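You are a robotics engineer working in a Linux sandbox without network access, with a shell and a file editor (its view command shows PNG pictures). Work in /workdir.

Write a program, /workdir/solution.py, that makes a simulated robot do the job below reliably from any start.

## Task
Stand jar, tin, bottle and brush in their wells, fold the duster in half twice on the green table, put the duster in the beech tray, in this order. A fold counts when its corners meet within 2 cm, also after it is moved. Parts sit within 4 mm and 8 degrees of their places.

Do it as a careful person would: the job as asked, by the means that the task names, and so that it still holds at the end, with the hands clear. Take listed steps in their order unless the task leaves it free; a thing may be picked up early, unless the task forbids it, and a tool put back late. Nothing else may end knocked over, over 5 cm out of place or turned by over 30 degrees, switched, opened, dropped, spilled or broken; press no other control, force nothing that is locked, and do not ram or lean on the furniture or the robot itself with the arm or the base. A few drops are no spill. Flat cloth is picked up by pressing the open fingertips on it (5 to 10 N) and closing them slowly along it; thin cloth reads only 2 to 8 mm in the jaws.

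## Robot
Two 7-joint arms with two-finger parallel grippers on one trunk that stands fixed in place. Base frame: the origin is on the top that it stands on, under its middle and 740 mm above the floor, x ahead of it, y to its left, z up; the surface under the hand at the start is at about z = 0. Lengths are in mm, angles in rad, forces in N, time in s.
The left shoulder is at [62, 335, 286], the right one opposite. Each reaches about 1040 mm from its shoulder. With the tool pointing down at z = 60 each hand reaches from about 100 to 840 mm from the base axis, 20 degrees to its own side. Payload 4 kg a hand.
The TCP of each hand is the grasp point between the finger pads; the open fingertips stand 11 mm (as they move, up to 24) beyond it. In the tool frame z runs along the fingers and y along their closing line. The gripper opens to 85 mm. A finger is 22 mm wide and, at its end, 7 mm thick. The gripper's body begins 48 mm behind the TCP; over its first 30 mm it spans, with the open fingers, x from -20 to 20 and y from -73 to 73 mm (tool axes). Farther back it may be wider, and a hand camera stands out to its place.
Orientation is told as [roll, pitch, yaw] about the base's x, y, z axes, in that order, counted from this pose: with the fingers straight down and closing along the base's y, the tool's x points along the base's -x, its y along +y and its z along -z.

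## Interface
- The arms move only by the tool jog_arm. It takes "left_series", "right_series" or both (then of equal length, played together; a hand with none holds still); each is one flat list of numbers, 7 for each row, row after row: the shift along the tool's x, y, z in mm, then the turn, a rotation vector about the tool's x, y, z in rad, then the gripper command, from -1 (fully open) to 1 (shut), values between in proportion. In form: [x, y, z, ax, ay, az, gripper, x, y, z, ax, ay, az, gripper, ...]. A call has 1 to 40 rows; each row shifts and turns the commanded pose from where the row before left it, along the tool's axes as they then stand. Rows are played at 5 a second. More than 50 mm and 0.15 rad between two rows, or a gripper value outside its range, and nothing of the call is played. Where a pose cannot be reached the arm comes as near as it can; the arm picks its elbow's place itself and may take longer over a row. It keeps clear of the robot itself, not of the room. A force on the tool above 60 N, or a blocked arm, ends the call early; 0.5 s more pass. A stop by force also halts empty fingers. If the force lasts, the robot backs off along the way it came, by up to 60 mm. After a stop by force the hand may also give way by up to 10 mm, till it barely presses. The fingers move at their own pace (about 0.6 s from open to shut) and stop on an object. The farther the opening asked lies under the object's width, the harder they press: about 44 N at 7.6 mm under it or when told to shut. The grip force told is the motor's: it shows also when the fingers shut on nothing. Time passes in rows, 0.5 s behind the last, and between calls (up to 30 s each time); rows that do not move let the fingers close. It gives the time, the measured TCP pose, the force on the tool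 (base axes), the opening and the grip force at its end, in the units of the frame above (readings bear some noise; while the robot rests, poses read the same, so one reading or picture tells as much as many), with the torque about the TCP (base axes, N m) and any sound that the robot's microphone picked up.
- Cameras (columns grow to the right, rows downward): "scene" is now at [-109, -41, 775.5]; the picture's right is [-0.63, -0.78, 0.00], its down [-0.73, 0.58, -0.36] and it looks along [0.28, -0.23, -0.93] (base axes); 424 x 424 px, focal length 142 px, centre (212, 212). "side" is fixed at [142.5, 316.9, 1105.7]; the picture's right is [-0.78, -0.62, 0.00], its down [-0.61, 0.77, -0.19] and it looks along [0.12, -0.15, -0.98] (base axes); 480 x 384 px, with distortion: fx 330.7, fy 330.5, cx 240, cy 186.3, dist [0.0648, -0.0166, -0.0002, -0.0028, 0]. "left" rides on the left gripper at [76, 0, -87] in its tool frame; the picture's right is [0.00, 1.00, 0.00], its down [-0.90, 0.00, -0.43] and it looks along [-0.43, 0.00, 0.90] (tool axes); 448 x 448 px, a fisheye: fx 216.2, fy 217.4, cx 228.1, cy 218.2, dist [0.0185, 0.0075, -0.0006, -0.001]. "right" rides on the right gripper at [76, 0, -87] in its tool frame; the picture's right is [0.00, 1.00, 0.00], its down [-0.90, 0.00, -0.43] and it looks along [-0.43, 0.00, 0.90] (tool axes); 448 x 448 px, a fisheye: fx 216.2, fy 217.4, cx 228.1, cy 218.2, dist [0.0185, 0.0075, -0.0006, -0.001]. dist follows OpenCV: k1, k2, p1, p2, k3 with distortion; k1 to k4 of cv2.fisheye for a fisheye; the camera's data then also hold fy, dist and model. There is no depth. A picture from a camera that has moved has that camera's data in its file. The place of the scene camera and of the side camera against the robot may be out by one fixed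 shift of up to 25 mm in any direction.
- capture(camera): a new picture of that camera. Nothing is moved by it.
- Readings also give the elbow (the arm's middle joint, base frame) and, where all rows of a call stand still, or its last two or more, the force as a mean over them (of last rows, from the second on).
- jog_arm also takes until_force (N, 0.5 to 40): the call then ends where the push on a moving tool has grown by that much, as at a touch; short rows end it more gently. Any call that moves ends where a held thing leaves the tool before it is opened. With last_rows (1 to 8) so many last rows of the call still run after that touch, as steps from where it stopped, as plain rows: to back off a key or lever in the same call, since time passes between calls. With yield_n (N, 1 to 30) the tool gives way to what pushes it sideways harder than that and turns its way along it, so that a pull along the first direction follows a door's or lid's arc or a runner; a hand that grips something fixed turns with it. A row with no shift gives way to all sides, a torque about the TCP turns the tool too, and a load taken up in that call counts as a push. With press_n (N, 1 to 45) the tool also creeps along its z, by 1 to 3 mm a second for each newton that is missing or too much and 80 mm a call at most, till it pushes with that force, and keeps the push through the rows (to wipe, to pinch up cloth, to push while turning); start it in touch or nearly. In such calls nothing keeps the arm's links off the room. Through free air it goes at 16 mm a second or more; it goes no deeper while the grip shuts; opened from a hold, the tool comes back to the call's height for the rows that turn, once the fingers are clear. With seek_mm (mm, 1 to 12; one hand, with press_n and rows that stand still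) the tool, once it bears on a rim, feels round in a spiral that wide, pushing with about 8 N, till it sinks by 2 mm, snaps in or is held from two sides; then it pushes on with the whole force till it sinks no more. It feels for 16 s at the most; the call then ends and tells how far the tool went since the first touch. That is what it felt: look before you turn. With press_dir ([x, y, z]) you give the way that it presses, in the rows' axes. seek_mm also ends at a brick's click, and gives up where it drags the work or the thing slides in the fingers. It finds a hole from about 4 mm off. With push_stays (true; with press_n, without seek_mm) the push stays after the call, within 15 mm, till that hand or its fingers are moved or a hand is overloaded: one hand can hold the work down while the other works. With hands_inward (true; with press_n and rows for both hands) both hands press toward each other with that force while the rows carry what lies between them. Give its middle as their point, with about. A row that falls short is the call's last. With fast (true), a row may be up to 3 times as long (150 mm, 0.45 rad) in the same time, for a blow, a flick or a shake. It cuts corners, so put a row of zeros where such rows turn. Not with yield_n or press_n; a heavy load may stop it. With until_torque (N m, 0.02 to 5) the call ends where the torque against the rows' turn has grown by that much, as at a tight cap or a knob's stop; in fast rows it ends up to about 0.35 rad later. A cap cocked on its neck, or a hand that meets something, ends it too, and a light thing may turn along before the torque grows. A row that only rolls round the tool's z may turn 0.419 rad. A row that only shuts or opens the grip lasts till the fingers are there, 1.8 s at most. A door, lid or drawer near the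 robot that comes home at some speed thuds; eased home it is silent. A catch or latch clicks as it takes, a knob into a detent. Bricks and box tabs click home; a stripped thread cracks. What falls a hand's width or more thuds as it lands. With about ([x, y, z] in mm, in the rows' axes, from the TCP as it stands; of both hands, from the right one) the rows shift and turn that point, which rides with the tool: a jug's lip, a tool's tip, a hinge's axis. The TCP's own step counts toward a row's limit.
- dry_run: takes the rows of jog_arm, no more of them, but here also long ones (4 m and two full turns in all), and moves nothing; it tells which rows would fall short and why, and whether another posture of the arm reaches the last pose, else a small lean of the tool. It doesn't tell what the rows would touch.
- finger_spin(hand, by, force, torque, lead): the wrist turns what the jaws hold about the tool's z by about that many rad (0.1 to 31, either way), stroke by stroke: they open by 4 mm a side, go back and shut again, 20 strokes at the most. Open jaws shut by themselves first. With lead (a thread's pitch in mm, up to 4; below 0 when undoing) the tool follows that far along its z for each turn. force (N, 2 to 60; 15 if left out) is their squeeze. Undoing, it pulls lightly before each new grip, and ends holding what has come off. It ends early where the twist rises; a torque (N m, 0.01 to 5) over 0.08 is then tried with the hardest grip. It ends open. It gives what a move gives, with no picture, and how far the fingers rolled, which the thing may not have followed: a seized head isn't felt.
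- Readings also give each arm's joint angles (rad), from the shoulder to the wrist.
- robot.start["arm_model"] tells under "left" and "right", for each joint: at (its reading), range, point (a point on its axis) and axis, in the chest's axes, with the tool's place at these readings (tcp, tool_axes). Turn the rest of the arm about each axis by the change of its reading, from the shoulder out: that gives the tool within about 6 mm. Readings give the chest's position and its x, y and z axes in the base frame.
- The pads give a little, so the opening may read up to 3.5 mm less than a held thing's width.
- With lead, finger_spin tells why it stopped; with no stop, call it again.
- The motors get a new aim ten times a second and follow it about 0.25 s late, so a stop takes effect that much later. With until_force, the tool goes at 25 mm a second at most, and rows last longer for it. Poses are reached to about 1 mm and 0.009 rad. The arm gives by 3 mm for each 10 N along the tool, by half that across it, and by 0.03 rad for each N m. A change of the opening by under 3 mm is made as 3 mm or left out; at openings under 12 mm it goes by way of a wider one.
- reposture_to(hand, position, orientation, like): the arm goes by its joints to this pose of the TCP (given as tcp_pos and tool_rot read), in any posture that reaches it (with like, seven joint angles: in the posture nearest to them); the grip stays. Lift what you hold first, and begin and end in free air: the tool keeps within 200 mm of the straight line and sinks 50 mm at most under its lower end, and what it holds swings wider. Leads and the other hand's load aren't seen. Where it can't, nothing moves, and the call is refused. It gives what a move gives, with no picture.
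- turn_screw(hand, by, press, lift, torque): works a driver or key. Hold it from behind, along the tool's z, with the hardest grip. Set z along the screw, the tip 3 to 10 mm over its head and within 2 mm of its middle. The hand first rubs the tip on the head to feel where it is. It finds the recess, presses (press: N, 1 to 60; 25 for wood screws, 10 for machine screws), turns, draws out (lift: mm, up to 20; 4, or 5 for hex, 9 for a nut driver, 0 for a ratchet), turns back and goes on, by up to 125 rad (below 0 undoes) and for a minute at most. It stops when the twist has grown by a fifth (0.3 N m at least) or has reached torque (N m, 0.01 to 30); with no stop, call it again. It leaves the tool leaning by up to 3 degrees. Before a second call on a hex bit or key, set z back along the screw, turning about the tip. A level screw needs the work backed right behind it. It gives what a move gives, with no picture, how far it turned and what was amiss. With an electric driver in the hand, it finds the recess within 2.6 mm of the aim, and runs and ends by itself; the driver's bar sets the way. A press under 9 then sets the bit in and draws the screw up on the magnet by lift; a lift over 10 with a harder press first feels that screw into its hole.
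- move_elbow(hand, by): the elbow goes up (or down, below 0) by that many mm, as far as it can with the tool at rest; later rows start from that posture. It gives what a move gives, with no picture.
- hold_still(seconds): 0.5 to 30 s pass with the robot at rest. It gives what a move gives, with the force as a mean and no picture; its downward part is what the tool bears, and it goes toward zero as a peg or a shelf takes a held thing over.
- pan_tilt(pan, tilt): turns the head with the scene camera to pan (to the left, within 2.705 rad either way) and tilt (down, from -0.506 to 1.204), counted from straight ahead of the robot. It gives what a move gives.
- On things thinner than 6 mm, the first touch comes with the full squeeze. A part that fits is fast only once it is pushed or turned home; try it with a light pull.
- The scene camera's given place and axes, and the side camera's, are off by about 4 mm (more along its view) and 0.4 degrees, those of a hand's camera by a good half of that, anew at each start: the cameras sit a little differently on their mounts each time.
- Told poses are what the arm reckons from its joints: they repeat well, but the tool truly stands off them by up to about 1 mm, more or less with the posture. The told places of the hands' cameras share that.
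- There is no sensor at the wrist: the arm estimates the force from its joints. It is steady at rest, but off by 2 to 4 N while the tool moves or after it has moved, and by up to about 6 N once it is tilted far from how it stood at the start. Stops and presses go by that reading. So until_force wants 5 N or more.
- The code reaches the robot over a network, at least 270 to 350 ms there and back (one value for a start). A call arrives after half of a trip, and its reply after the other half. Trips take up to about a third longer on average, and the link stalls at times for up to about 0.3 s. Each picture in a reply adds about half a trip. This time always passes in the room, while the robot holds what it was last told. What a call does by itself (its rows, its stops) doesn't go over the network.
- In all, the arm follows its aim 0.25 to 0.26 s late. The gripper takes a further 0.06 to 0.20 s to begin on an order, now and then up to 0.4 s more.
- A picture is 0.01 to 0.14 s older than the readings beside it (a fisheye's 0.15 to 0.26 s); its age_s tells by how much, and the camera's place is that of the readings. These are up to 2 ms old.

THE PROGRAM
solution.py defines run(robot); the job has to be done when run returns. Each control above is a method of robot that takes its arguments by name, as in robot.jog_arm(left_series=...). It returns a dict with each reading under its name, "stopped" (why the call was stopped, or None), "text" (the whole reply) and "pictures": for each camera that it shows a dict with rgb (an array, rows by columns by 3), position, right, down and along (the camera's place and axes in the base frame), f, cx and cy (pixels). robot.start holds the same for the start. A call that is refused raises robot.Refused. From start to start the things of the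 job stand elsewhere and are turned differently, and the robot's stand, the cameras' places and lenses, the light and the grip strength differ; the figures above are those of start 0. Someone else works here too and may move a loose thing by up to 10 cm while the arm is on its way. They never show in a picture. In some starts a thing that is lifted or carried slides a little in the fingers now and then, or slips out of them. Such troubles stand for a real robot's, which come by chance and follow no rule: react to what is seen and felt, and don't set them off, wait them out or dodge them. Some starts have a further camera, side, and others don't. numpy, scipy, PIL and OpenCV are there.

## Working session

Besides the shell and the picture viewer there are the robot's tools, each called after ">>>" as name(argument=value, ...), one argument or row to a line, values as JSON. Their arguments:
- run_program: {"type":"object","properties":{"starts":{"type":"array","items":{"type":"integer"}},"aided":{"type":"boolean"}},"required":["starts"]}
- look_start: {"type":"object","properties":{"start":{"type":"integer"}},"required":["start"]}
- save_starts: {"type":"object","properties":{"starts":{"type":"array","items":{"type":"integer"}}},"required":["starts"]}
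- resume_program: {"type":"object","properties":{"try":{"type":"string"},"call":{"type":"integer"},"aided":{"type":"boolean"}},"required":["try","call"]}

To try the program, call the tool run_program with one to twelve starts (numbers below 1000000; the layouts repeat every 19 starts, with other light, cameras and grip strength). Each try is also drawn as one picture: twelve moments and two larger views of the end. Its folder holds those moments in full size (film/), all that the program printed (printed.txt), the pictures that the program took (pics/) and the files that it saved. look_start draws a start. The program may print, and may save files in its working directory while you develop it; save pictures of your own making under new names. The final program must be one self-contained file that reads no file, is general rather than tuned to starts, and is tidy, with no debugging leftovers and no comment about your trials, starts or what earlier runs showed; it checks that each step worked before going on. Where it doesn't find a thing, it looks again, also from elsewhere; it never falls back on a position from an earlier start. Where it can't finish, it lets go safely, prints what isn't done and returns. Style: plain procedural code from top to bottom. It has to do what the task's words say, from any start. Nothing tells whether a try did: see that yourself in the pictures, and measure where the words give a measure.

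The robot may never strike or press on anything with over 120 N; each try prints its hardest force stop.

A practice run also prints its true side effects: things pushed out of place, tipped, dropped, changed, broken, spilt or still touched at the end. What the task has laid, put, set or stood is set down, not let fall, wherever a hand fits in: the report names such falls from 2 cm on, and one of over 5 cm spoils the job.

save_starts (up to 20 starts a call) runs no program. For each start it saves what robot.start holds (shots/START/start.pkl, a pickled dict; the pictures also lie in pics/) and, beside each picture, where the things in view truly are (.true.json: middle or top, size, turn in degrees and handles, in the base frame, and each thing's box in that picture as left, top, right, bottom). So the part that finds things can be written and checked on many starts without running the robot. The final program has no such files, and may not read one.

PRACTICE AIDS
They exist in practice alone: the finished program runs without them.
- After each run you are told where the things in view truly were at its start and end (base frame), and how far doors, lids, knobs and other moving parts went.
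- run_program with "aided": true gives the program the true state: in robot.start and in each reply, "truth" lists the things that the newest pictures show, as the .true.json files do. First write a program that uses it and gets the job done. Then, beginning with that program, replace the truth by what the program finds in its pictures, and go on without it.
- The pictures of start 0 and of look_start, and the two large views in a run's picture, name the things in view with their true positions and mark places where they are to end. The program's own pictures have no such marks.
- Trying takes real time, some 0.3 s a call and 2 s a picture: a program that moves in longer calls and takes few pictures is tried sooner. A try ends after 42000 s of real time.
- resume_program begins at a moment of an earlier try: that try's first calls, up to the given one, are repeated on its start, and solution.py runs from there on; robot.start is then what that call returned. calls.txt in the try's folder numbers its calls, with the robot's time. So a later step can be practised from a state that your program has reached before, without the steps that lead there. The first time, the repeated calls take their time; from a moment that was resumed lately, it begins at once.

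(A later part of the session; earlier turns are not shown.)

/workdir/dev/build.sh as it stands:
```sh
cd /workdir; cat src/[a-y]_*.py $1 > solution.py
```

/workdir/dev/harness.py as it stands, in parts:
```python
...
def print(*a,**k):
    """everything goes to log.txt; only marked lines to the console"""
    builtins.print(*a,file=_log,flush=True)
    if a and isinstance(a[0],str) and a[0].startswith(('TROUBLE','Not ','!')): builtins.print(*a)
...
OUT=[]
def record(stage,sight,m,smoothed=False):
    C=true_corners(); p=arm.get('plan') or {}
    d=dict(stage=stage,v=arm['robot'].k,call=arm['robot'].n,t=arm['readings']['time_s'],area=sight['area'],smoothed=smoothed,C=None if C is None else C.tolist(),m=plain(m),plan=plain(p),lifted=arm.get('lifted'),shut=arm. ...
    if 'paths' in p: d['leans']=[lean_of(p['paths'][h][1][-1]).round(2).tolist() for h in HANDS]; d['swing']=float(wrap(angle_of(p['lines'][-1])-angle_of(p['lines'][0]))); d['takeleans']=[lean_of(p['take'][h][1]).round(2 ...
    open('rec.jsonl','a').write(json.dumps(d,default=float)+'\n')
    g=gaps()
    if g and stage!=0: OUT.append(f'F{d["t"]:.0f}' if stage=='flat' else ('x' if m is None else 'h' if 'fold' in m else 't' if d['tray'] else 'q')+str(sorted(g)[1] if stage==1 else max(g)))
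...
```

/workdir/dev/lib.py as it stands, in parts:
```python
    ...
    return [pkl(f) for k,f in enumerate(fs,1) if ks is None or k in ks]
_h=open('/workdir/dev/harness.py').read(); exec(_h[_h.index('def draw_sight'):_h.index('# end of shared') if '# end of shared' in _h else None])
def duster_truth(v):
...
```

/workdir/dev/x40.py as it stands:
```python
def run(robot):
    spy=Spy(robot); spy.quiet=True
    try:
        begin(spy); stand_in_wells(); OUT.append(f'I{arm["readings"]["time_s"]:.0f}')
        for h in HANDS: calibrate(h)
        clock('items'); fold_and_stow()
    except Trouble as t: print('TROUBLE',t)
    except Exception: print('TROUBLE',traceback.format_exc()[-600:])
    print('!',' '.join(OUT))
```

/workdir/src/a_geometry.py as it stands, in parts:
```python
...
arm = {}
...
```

View /workdir/out/t.png

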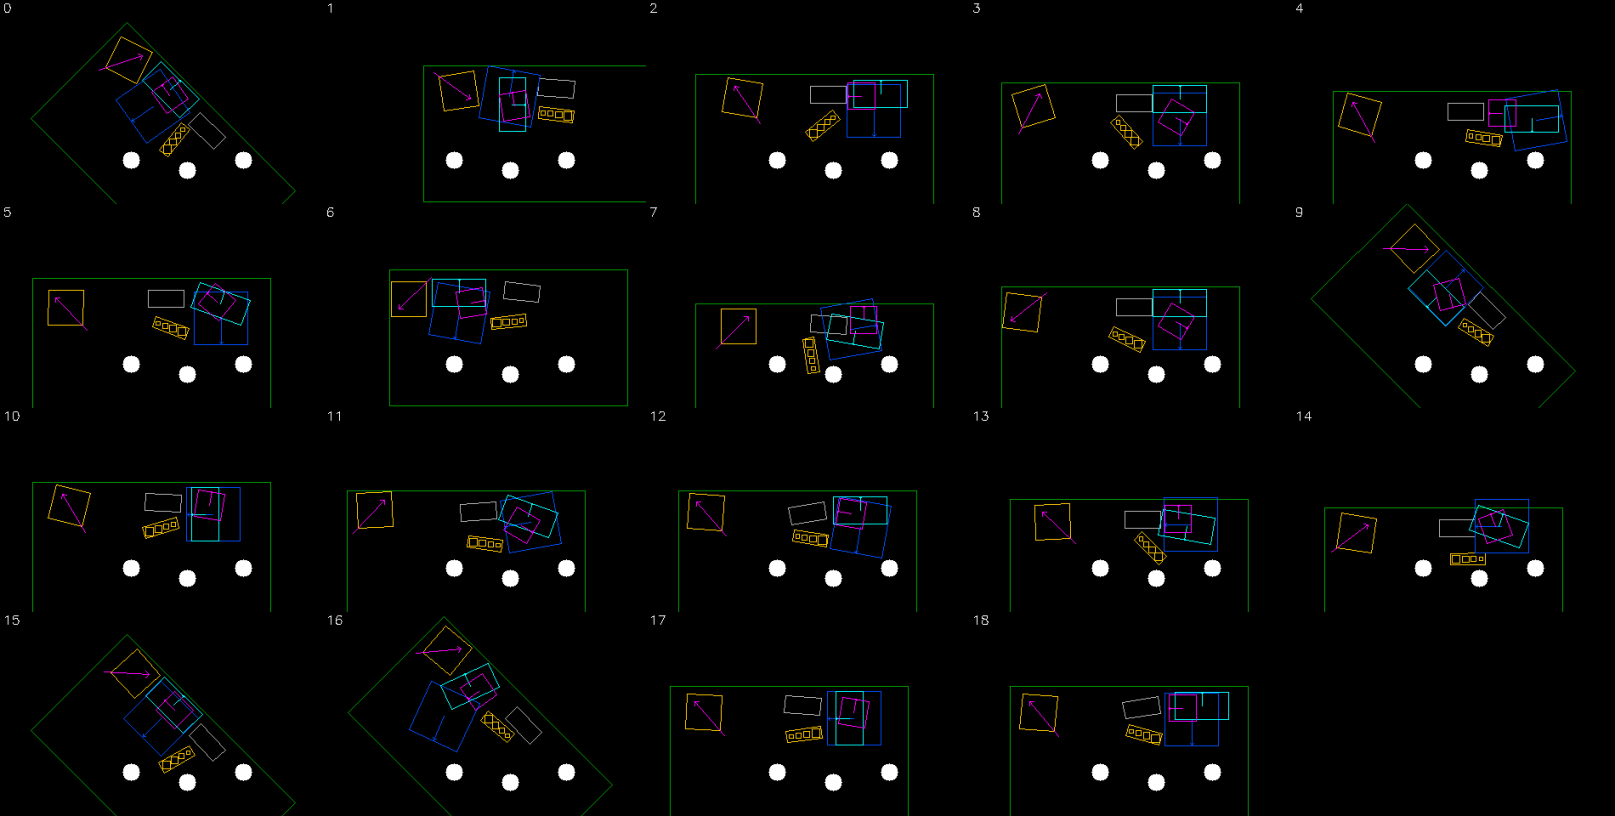

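```bash
cd /workdir; python - <<'EOF'
s=open('/workdir/dev/harness.py').read()
s=s.replace('''OUT=[]
def record(stage,sight,m,smoothed=False):
''','''OUT=[]; CAP=1300
class Enough(BaseException): pass
def record(stage,sight,m,smoothed=False):
    if stage==0 and arm['readings']['time_s']>CAP: raise Enough
''')
open('/workdir/dev/harness.py','w').write(s)
s=open('/workdir/dev/x40.py').read()
s=s.replace("    except Exception:","    except Enough: OUT.append('cap')\n    except Exception:")
open('/workdir/dev/x40.py','w').write(s)
EOF
sh dev/build.sh "dev/harness.py dev/x40.py"
```

```text
(no output)
```

>>> run_program(
  starts=[0,1,2,3,4,5,6,7,9,12,13,14],
  aided=true,
)

```text
start 0: the program ran to its end; ended at 1248 s after 367 calls; force stops 0; side effects: none; picture: runs/069_start0/film.png
truly, at the start (base frame, mm): oak holder middle [177.0, 73.0, 14.0], turned -39.0 degrees; beeswax jar middle [340.0, -3.0, 27.0], turned 108.0 degrees; polish tin middle [149.0, -131.0, 43.0], turned -45.0 degrees; oil bottle middle [254.0, -228.0, 15.0], turned -135.0 degrees; stubby brush middle [270.0, -52.0, 53.0], turned 97.0 degrees; duster middle [434.0, 460.0, 25.0], its own corners [[389.0, 485.0, 1.0], [495.0, 543.0, 7.0], [527.0, 482.0, 1.0], [379.0, 440.0, 1.0]], 17% lying open; green table top [88.0, 138.0, 0.0], turned 45.0 degrees; beech tray top [647.0, 341.0, 4.0], turned 63.0 degrees; beech tray middle [647.0, 341.0, 13.0], turned 63.0 degrees; polish board middle [230.0, -117.0, 4.0], turned 45.0 degrees
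truly, at the end (base frame, mm): oak holder middle [176.0, 73.0, 14.0], turned -39.0 degrees; beeswax jar middle [122.0, 118.0, 35.0], turned 83.0 degrees; polish tin middle [167.0, 81.0, 43.0], turned 6.0 degrees; oil bottle middle [203.0, 52.0, 50.0], turned 73.0 degrees; stubby brush middle [237.0, 24.0, 53.0], turned 117.0 degrees; duster middle [652.0, 336.0, 16.0], its own corners [[559.0, 338.0, 5.0], [589.0, 330.0, 6.0], [562.0, 291.0, 12.0], [579.0, 306.0, 10.0]], 23% lying open; green table top [88.0, 138.0, 0.0], turned 45.0 degrees; beech tray top [647.0, 341.0, 4.0], turned 63.0 degrees; beech tray middle [647.0, 341.0, 13.0], turned 63.0 degrees
! I262 F492 h14 q44 x226 F1063 h29 q38 t48

start 1: the program ran to its end; ended at 957 s after 311 calls; force stops 0; side effects: none; picture: runs/069_start1/film.png
truly, at the start (base frame, mm): oak holder middle [326.0, -272.0, 14.0], turned 83.0 degrees; beeswax jar middle [436.0, -104.0, 27.0], turned -14.0 degrees; polish tin middle [444.0, -311.0, 43.0], turned -168.0 degrees; oil bottle middle [575.0, -342.0, 15.0], turned 86.0 degrees; stubby brush middle [504.0, -205.0, 53.0], turned -139.0 degrees; duster middle [265.0, 373.0, 24.0], its own corners [[215.0, 388.0, 1.0], [294.0, 465.0, 8.0], [338.0, 424.0, 1.0], [242.0, 317.0, 30.0]], 18% lying open; green table top [215.0, -190.0, 0.0], turned 90.0 degrees; beech tray top [463.0, 300.0, 4.0], turned 99.0 degrees; beech tray middle [463.0, 300.0, 13.0], turned 99.0 degrees; polish board middle [479.0, -272.0, 4.0], turned 86.0 degrees
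truly, at the end (base frame, mm): oak holder middle [332.0, -260.0, 14.0], turned 77.0 degrees; beeswax jar middle [318.0, -328.0, 35.0], turned 3.0 degrees; polish tin middle [330.0, -273.0, 43.0], turned -90.0 degrees; oil bottle middle [341.0, -226.0, 50.0], turned -130.0 degrees; stubby brush middle [351.0, -183.0, 53.0], turned -68.0 degrees; duster middle [467.0, 302.0, 18.0], its own corners [[397.0, 215.0, 5.0], [397.0, 232.0, 5.0], [411.0, 261.0, 5.0], [405.0, 269.0, 5.0]], 24% lying open; green table top [215.0, -190.0, 0.0], turned 90.0 degrees; beech tray top [464.0, 302.0, 4.0], turned 99.0 degrees; beech tray middle [464.0, 302.0, 13.0], turned 99.0 degrees
! I496 F777 h14 q47 t55

start 2: the program ran to its end; ended at 1329 s after 419 calls; force stops 0; side effects: none; picture: runs/069_start2/film.png
truly, at the start (base frame, mm): oak holder middle [260.0, 60.0, 14.0], turned -51.0 degrees; beeswax jar middle [456.0, 116.0, 35.0], turned -144.0 degrees; polish tin middle [418.0, -67.0, 43.0], turned -46.0 degrees; oil bottle middle [546.0, -15.0, 15.0], turned -92.0 degrees; stubby brush middle [468.0, 34.0, 53.0], turned 96.0 degrees; duster middle [151.0, 599.0, 26.0], its own corners [[111.0, 634.0, 1.0], [185.0, 680.0, 4.0], [239.0, 646.0, 1.0], [103.0, 578.0, 35.0]], 15% lying open; green table top [165.0, 110.0, 0.0], turned 90.0 degrees; beech tray top [426.0, 533.0, 4.0], turned 80.0 degrees; beech tray middle [426.0, 533.0, 13.0], turned 80.0 degrees; polish board middle [445.0, 30.0, 4.0], turned 90.0 degrees
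truly, at the end (base frame, mm): oak holder middle [261.0, 60.0, 14.0], turned -51.0 degrees; beeswax jar middle [218.0, 114.0, 35.0], turned 135.0 degrees; polish tin middle [253.0, 70.0, 43.0], turned -116.0 degrees; oil bottle middle [284.0, 33.0, 50.0], turned -6.0 degrees; stubby brush middle [310.0, -1.0, 53.0], turned 64.0 degrees; duster middle [290.0, -224.0, 14.0], its own corners [[321.0, -373.0, 17.0], [203.0, -224.0, 12.0], [269.0, -204.0, 27.0], [338.0, -312.0, 1.0]], 28% lying open; green table top [165.0, 110.0, 0.0], turned 90.0 degrees; beech tray top [426.0, 533.0, 4.0], turned 80.0 degrees
! I422 F861 h12 q21 x210 cap

start 3: the program ran to its end; ended at 1324 s after 409 calls; force stops 0; side effects: none; picture: runs/069_start3/film.png
truly, at the start (base frame, mm): oak holder middle [223.0, 172.0, 14.0], turned 42.0 degrees; beeswax jar middle [377.0, 208.0, 35.0], turned 90.0 degrees; polish tin middle [500.0, 174.0, 19.0], turned 90.0 degrees; oil bottle middle [436.0, 102.0, 50.0], turned -179.0 degrees; stubby brush middle [427.0, 220.0, 53.0], turned -1.0 degrees; duster middle [172.0, 727.0, 26.0], its own corners [[128.0, 743.0, 1.0], [206.0, 823.0, 6.0], [237.0, 785.0, 1.0], [128.0, 663.0, 1.0]], 18% lying open; green table top [115.0, 210.0, 0.0], turned 90.0 degrees; beech tray top [375.0, 719.0, 4.0], turned 107.0 degrees; polish board middle [395.0, 130.0, 4.0], turned 90.0 degrees; beech tray middle [375.0, 719.0, 13.0], turned 107.0 degrees
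truly, at the end (base frame, mm): oak holder middle [223.0, 172.0, 14.0], turned 42.0 degrees; beeswax jar middle [171.0, 127.0, 35.0], turned 87.0 degrees; polish tin middle [214.0, 163.0, 43.0], turned 63.0 degrees; oil bottle middle [249.0, 195.0, 50.0], turned 177.0 degrees; stubby brush middle [282.0, 224.0, 53.0], turned -20.0 degrees; duster middle [377.0, -75.0, 15.0], its own corners [[328.0, -95.0, 14.0], [372.0, -21.0, 1.0], [294.0, -175.0, 6.0], [399.0, -191.0, 1.0]], 25% lying open; green table top [115.0, 210.0, 0.0], turned 90.0 degrees; beech tray top [375.0, 719.0, 4.0], turned 107.0 degrees; polish board middle [395.0, 130.0, 4.0], turned 90.0 degrees
! I244 F648 h11 q19 x24 F993 h32 q35 x261 cap

start 4: the program ran to its end; ended at 1326 s after 410 calls; force stops 0; side effects: none; picture: runs/069_start4/film.png
truly, at the start (base frame, mm): oak holder middle [187.0, -29.0, 14.0], turned 81.0 degrees; beeswax jar middle [317.0, 249.0, 27.0], turned 160.0 degrees; polish tin middle [261.0, -27.0, 19.0], turned -89.0 degrees; oil bottle middle [365.0, 43.0, 50.0], turned -15.0 degrees; stubby brush middle [337.0, 142.0, 53.0], turned -23.0 degrees; duster middle [113.0, 668.0, 25.0], its own corners [[68.0, 668.0, 2.0], [96.0, 756.0, 5.0], [167.0, 745.0, 1.0], [87.0, 558.0, 11.0]], 19% lying open; green table top [65.0, 160.0, 0.0], turned 90.0 degrees; beech tray top [326.0, 701.0, 4.0], turned 74.0 degrees; polish board middle [345.0, 80.0, 4.0], turned 90.0 degrees; beech tray middle [326.0, 701.0, 13.0], turned 74.0 degrees
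truly, at the end (base frame, mm): oak holder middle [191.0, -32.0, 14.0], turned 79.0 degrees; beeswax jar middle [178.0, -100.0, 35.0], turned -151.0 degrees; polish tin middle [189.0, -45.0, 43.0], turned -174.0 degrees; oil bottle middle [198.0, 2.0, 50.0], turned -72.0 degrees; stubby brush middle [207.0, 45.0, 53.0], turned -88.0 degrees; duster middle [296.0, 702.0, 20.0], its own corners [[399.0, 753.0, 12.0], [201.0, 681.0, 1.0], [405.0, 751.0, 31.0], [387.0, 757.0, 20.0]], 22% lying open; green table top [65.0, 160.0, 0.0], turned 90.0 degrees; beech tray top [326.0, 701.0, 4.0], turned 74.0 degrees; beech tray middle [326.0, 701.0, 13.0], turned 74.0 degrees
! I220 F498 h9 q23 x227 F1106 h33 q40 x217 cap

start 5: the program ran to its end; ended at 632 s after 195 calls; force stops 0; side effects: none; picture: runs/069_start5/film.png
truly, at the start (base frame, mm): oak holder middle [272.0, 97.0, 14.0], turned 70.0 degrees; beeswax jar middle [467.0, 270.0, 27.0], turned 82.0 degrees; polish tin middle [341.0, 59.0, 19.0], turned 87.0 degrees; oil bottle middle [479.0, 38.0, 50.0], turned 8.0 degrees; stubby brush middle [469.0, 143.0, 53.0], turned 90.0 degrees; duster middle [217.0, 718.0, 23.0], its own corners [[170.0, 733.0, 5.0], [241.0, 806.0, 3.0], [288.0, 789.0, 1.0], [250.0, 594.0, 14.0]], 23% lying open; green table top [165.0, 210.0, 0.0], turned 90.0 degrees; beech tray top [390.0, 714.0, 4.0], turned 89.0 degrees; beech tray middle [390.0, 714.0, 13.0], turned 89.0 degrees; polish board middle [441.0, 125.0, 4.0], turned 90.0 degrees
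truly, at the end (base frame, mm): oak holder middle [272.0, 96.0, 14.0], turned 68.0 degrees; beeswax jar middle [245.0, 32.0, 35.0], turned 137.0 degrees; polish tin middle [267.0, 84.0, 43.0], turned -130.0 degrees; oil bottle middle [285.0, 129.0, 50.0], turned -74.0 degrees; stubby brush middle [301.0, 168.0, 53.0], turned 7.0 degrees; duster middle [386.0, 704.0, 13.0], its own corners [[461.0, 773.0, 16.0], [460.0, 773.0, 19.0], [457.0, 776.0, 20.0], [456.0, 764.0, 12.0]], 24% lying open; green table top [165.0, 210.0, 0.0], turned 90.0 degrees; beech tray top [390.0, 714.0, 4.0], turned 89.0 degrees; beech tray middle [390.0, 714.0, 13.0], turned 89.0 degrees
! I244 F436 h23 q29 t14

start 6: the program ran to its end; ended at 1358 s after 421 calls; force stops 0; side effects: none; picture: runs/069_start6/film.png
truly, at the start (base frame, mm): oak holder middle [306.0, 8.0, 14.0], turned -84.0 degrees; beeswax jar middle [452.0, 95.0, 27.0], turned -3.0 degrees; polish tin middle [463.0, -228.0, 19.0], turned -10.0 degrees; oil bottle middle [521.0, -117.0, 50.0], turned -102.0 degrees; stubby brush middle [481.0, -17.0, 53.0], turned 133.0 degrees; duster middle [209.0, 551.0, 21.0], its own corners [[153.0, 575.0, 1.0], [214.0, 639.0, 5.0], [295.0, 611.0, 2.0], [244.0, 396.0, 11.0]], 27% lying open; green table top [215.0, 10.0, 0.0], turned 90.0 degrees; beech tray top [439.0, 595.0, 4.0], turned 90.0 degrees; polish board middle [481.0, -70.0, 4.0], turned 84.0 degrees; beech tray middle [439.0, 595.0, 13.0], turned 90.0 degrees
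truly, at the end (base frame, mm): oak holder middle [306.0, 8.0, 14.0], turned -84.0 degrees; beeswax jar middle [299.0, 77.0, 35.0], turned -42.0 degrees; polish tin middle [304.0, 23.0, 43.0], turned -168.0 degrees; oil bottle middle [310.0, -26.0, 50.0], turned -141.0 degrees; stubby brush middle [313.0, -71.0, 53.0], turned 94.0 degrees; duster middle [340.0, 298.0, 3.0], its own corners [[468.0, 122.0, 5.0], [184.0, 183.0, 1.0], [208.0, 474.0, 1.0], [514.0, 423.0, 3.0]], 95% lying open; green table top [215.0, 10.0, 0.0], turned 90.0 degrees; beech tray top [439.0, 595.0, 4.0], turned 90.0 degrees; beech tray middle [439.0, 595.0, 13.0], turned 90.0 degrees
! I342 F836 h21 q93 q89 x284 cap

start 7: the program ran to its end; ended at 675 s after 225 calls; force stops 0; side effects: polish oil on the floor; picture: runs/069_start7/film.png
truly, at the start (base frame, mm): oak holder middle [109.0, 128.0, 14.0], turned -171.0 degrees; beeswax jar middle [309.0, 179.0, 27.0], turned -73.0 degrees; polish tin middle [390.0, -52.0, 19.0], turned -92.0 degrees; oil bottle middle [265.0, -71.0, 50.0], turned 40.0 degrees; stubby brush middle [318.0, 40.0, 53.0], turned 86.0 degrees; duster middle [62.0, 687.0, 24.0], its own corners [[11.0, 692.0, 1.0], [72.0, 765.0, 4.0], [138.0, 742.0, 3.0], [6.0, 599.0, 15.0]], 19% lying open; green table top [15.0, 110.0, 0.0], turned 90.0 degrees; beech tray top [280.0, 555.0, 4.0], turned 90.0 degrees; beech tray middle [280.0, 555.0, 13.0], turned 90.0 degrees; polish board middle [289.0, 24.0, 4.0], turned 86.0 degrees
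truly, at the end (base frame, mm): oak holder middle [109.0, 128.0, 14.0], turned -171.0 degrees; beeswax jar middle [176.0, 139.0, 35.0], turned 26.0 degrees; polish tin middle [121.0, 130.0, 43.0], turned 145.0 degrees; oil bottle middle [171.0, -852.0, -725.0], turned -46.0 degrees; stubby brush middle [318.0, 40.0, 53.0], turned 86.0 degrees; duster middle [62.0, 687.0, 24.0], its own corners [[11.0, 692.0, 1.0], [72.0, 765.0, 4.0], [138.0, 742.0, 3.0], [6.0, 599.0, 15.0]], 19% lying open; green table top [15.0, 110.0, 0.0], turned 90.0 degrees; beech tray top [280.0, 555.0, 4.0], turned 90.0 degrees; beech tray middle [280.0, 555.0, 13.0], turned 90.0 degrees
TROUBLE not all four things could be stood in their wells
!

start 9: the program ran to its end; ended at 1346 s after 400 calls; force stops 0; side effects: none; picture: runs/069_start9/film.png
truly, at the start (base frame, mm): oak holder middle [246.0, 18.0, 14.0], turned 58.0 degrees; beeswax jar middle [361.0, -27.0, 35.0], turned 114.0 degrees; polish tin middle [276.0, -83.0, 43.0], turned -30.0 degrees; oil bottle middle [410.0, -137.0, 15.0], turned -135.0 degrees; stubby brush middle [435.0, -33.0, 53.0], turned -133.0 degrees; duster middle [639.0, 600.0, 24.0], its own corners [[613.0, 649.0, 6.0], [717.0, 640.0, 4.0], [720.0, 562.0, 1.0], [525.0, 562.0, 11.0]], 20% lying open; green table top [230.0, 209.0, 0.0], turned 45.0 degrees; beech tray top [736.0, 378.0, 4.0], turned 44.0 degrees; polish board middle [371.0, -46.0, 4.0], turned 45.0 degrees; beech tray middle [736.0, 378.0, 13.0], turned 44.0 degrees
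truly, at the end (base frame, mm): oak holder middle [246.0, 18.0, 14.0], turned 58.0 degrees; beeswax jar middle [210.0, -40.0, 35.0], turned 157.0 degrees; polish tin middle [239.0, 7.0, 43.0], turned 72.0 degrees; oil bottle middle [266.0, 48.0, 50.0], turned -93.0 degrees; stubby brush middle [289.0, 84.0, 53.0], turned -120.0 degrees; duster middle [514.0, 136.0, 18.0], its own corners [[515.0, 191.0, 19.0], [503.0, 220.0, 1.0], [472.0, 190.0, 1.0], [450.0, 166.0, 8.0]], 24% lying open; green table top [230.0, 209.0, 0.0], turned 45.0 degrees; beech tray top [736.0, 378.0, 4.0], turned 44.0 degrees; polish board middle [371.0, -46.0, 4.0], turned 45.0 degrees
! I235 cap

start 12: the program ran to its end; ended at 830 s after 319 calls; force stops 0; side effects: none; picture: runs/069_start12/film.png
truly, at the start (base frame, mm): oak holder middle [233.0, 132.0, 14.0], turned 81.0 degrees; beeswax jar middle [413.0, 156.0, 35.0], turned 146.0 degrees; polish tin middle [396.0, 82.0, 43.0], turned 174.0 degrees; oil bottle middle [308.0, 25.0, 15.0], turned -71.0 degrees; stubby brush middle [362.0, 297.0, 45.0], turned 8.0 degrees; duster middle [92.0, 748.0, 24.0], its own corners [[40.0, 763.0, 1.0], [105.0, 825.0, 9.0], [152.0, 817.0, 1.0], [60.0, 645.0, 12.0]], 20% lying open; green table top [115.0, 210.0, 0.0], turned 90.0 degrees; beech tray top [386.0, 747.0, 4.0], turned 86.0 degrees; polish board middle [380.0, 149.0, 4.0], turned 99.0 degrees; beech tray middle [386.0, 747.0, 13.0], turned 86.0 degrees
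truly, at the end (base frame, mm): oak holder middle [229.0, 133.0, 14.0], turned 82.0 degrees; beeswax jar middle [219.0, 65.0, 35.0], turned -131.0 degrees; polish tin middle [228.0, 121.0, 43.0], turned -74.0 degrees; oil bottle middle [234.0, 167.0, 50.0], turned 90.0 degrees; stubby brush middle [273.0, 249.0, 29.0], turned -50.0 degrees; duster middle [92.0, 748.0, 24.0], its own corners [[40.0, 763.0, 1.0], [105.0, 825.0, 9.0], [152.0, 817.0, 1.0], [60.0, 645.0, 12.0]], 20% lying open; green table top [115.0, 210.0, 0.0], turned 90.0 degrees; beech tray top [386.0, 747.0, 4.0], turned 86.0 degrees; polish board middle [381.0, 148.0, 4.0], turned 99.0 degrees
TROUBLE not all four things could be stood in their wells
!

start 13: the program ran to its end; ended at 1303 s after 405 calls; force stops 0; side effects: none; picture: runs/069_start13/film.png
truly, at the start (base frame, mm): oak holder middle [175.0, 33.0, 14.0], turned 45.0 degrees; beeswax jar middle [358.0, 249.0, 27.0], turned -24.0 degrees; polish tin middle [446.0, 177.0, 19.0], turned 89.0 degrees; oil bottle middle [339.0, 0.0, 50.0], turned 166.0 degrees; stubby brush middle [373.0, 98.0, 53.0], turned 90.0 degrees; duster middle [106.0, 713.0, 21.0], its own corners [[63.0, 708.0, 1.0], [71.0, 816.0, 23.0], [171.0, 782.0, 1.0], [77.0, 671.0, 1.0]], 19% lying open; green table top [65.0, 160.0, 0.0], turned 90.0 degrees; beech tray top [331.0, 608.0, 4.0], turned 92.0 degrees; polish board middle [345.0, 80.0, 4.0], turned 90.0 degrees; beech tray middle [331.0, 608.0, 13.0], turned 92.0 degrees
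truly, at the end (base frame, mm): oak holder middle [176.0, 33.0, 14.0], turned 45.0 degrees; beeswax jar middle [127.0, -15.0, 35.0], turned -9.0 degrees; polish tin middle [167.0, 24.0, 43.0], turned -160.0 degrees; oil bottle middle [201.0, 57.0, 50.0], turned 166.0 degrees; stubby brush middle [232.0, 88.0, 53.0], turned 74.0 degrees; duster middle [345.0, -415.0, 18.0], its own corners [[419.0, -397.0, 1.0], [282.0, -478.0, 1.0], [325.0, -384.0, 5.0], [270.0, -368.0, 20.0]], 18% lying open; green table top [65.0, 160.0, 0.0], turned 90.0 degrees; beech tray top [331.0, 608.0, 4.0], turned 92.0 degrees; beech tray middle [331.0, 608.0, 13.0], turned 92.0 degrees
! I227 cap

start 14: the program ran to its end; ended at 1348 s after 381 calls; force stops 0; side effects: none; picture: runs/069_start14/film.png
truly, at the start (base frame, mm): oak holder middle [111.0, 64.0, 14.0], turned -89.0 degrees; beeswax jar middle [230.0, 290.0, 27.0], turned -69.0 degrees; polish tin middle [336.0, 175.0, 43.0], turned -179.0 degrees; oil bottle middle [339.0, 46.0, 50.0], turned 66.0 degrees; stubby brush middle [275.0, 163.0, 53.0], turned 134.0 degrees; duster middle [-6.0, 765.0, 20.0], its own corners [[-46.0, 794.0, 1.0], [27.0, 856.0, 7.0], [96.0, 798.0, 1.0], [-65.0, 727.0, 1.0]], 19% lying open; green table top [15.0, 210.0, 0.0], turned 90.0 degrees; beech tray top [263.0, 720.0, 4.0], turned 81.0 degrees; polish board middle [295.0, 130.0, 4.0], turned 90.0 degrees; beech tray middle [263.0, 720.0, 13.0], turned 81.0 degrees
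truly, at the end (base frame, mm): oak holder middle [111.0, 64.0, 14.0], turned -89.0 degrees; beeswax jar middle [109.0, 133.0, 35.0], turned 97.0 degrees; polish tin middle [111.0, 78.0, 43.0], turned -148.0 degrees; oil bottle middle [111.0, 28.0, 50.0], turned 67.0 degrees; stubby brush middle [112.0, -14.0, 53.0], turned 120.0 degrees; duster middle [327.0, -265.0, 10.0], its own corners [[310.0, -192.0, 21.0], [248.0, -388.0, 34.0], [257.0, -149.0, 4.0], [402.0, -144.0, 1.0]], 45% lying open; green table top [15.0, 210.0, 0.0], turned 90.0 degrees; beech tray top [263.0, 720.0, 4.0], turned 81.0 degrees; beech tray middle [263.0, 720.0, 13.0], turned 81.0 degrees
! I213 cap
```

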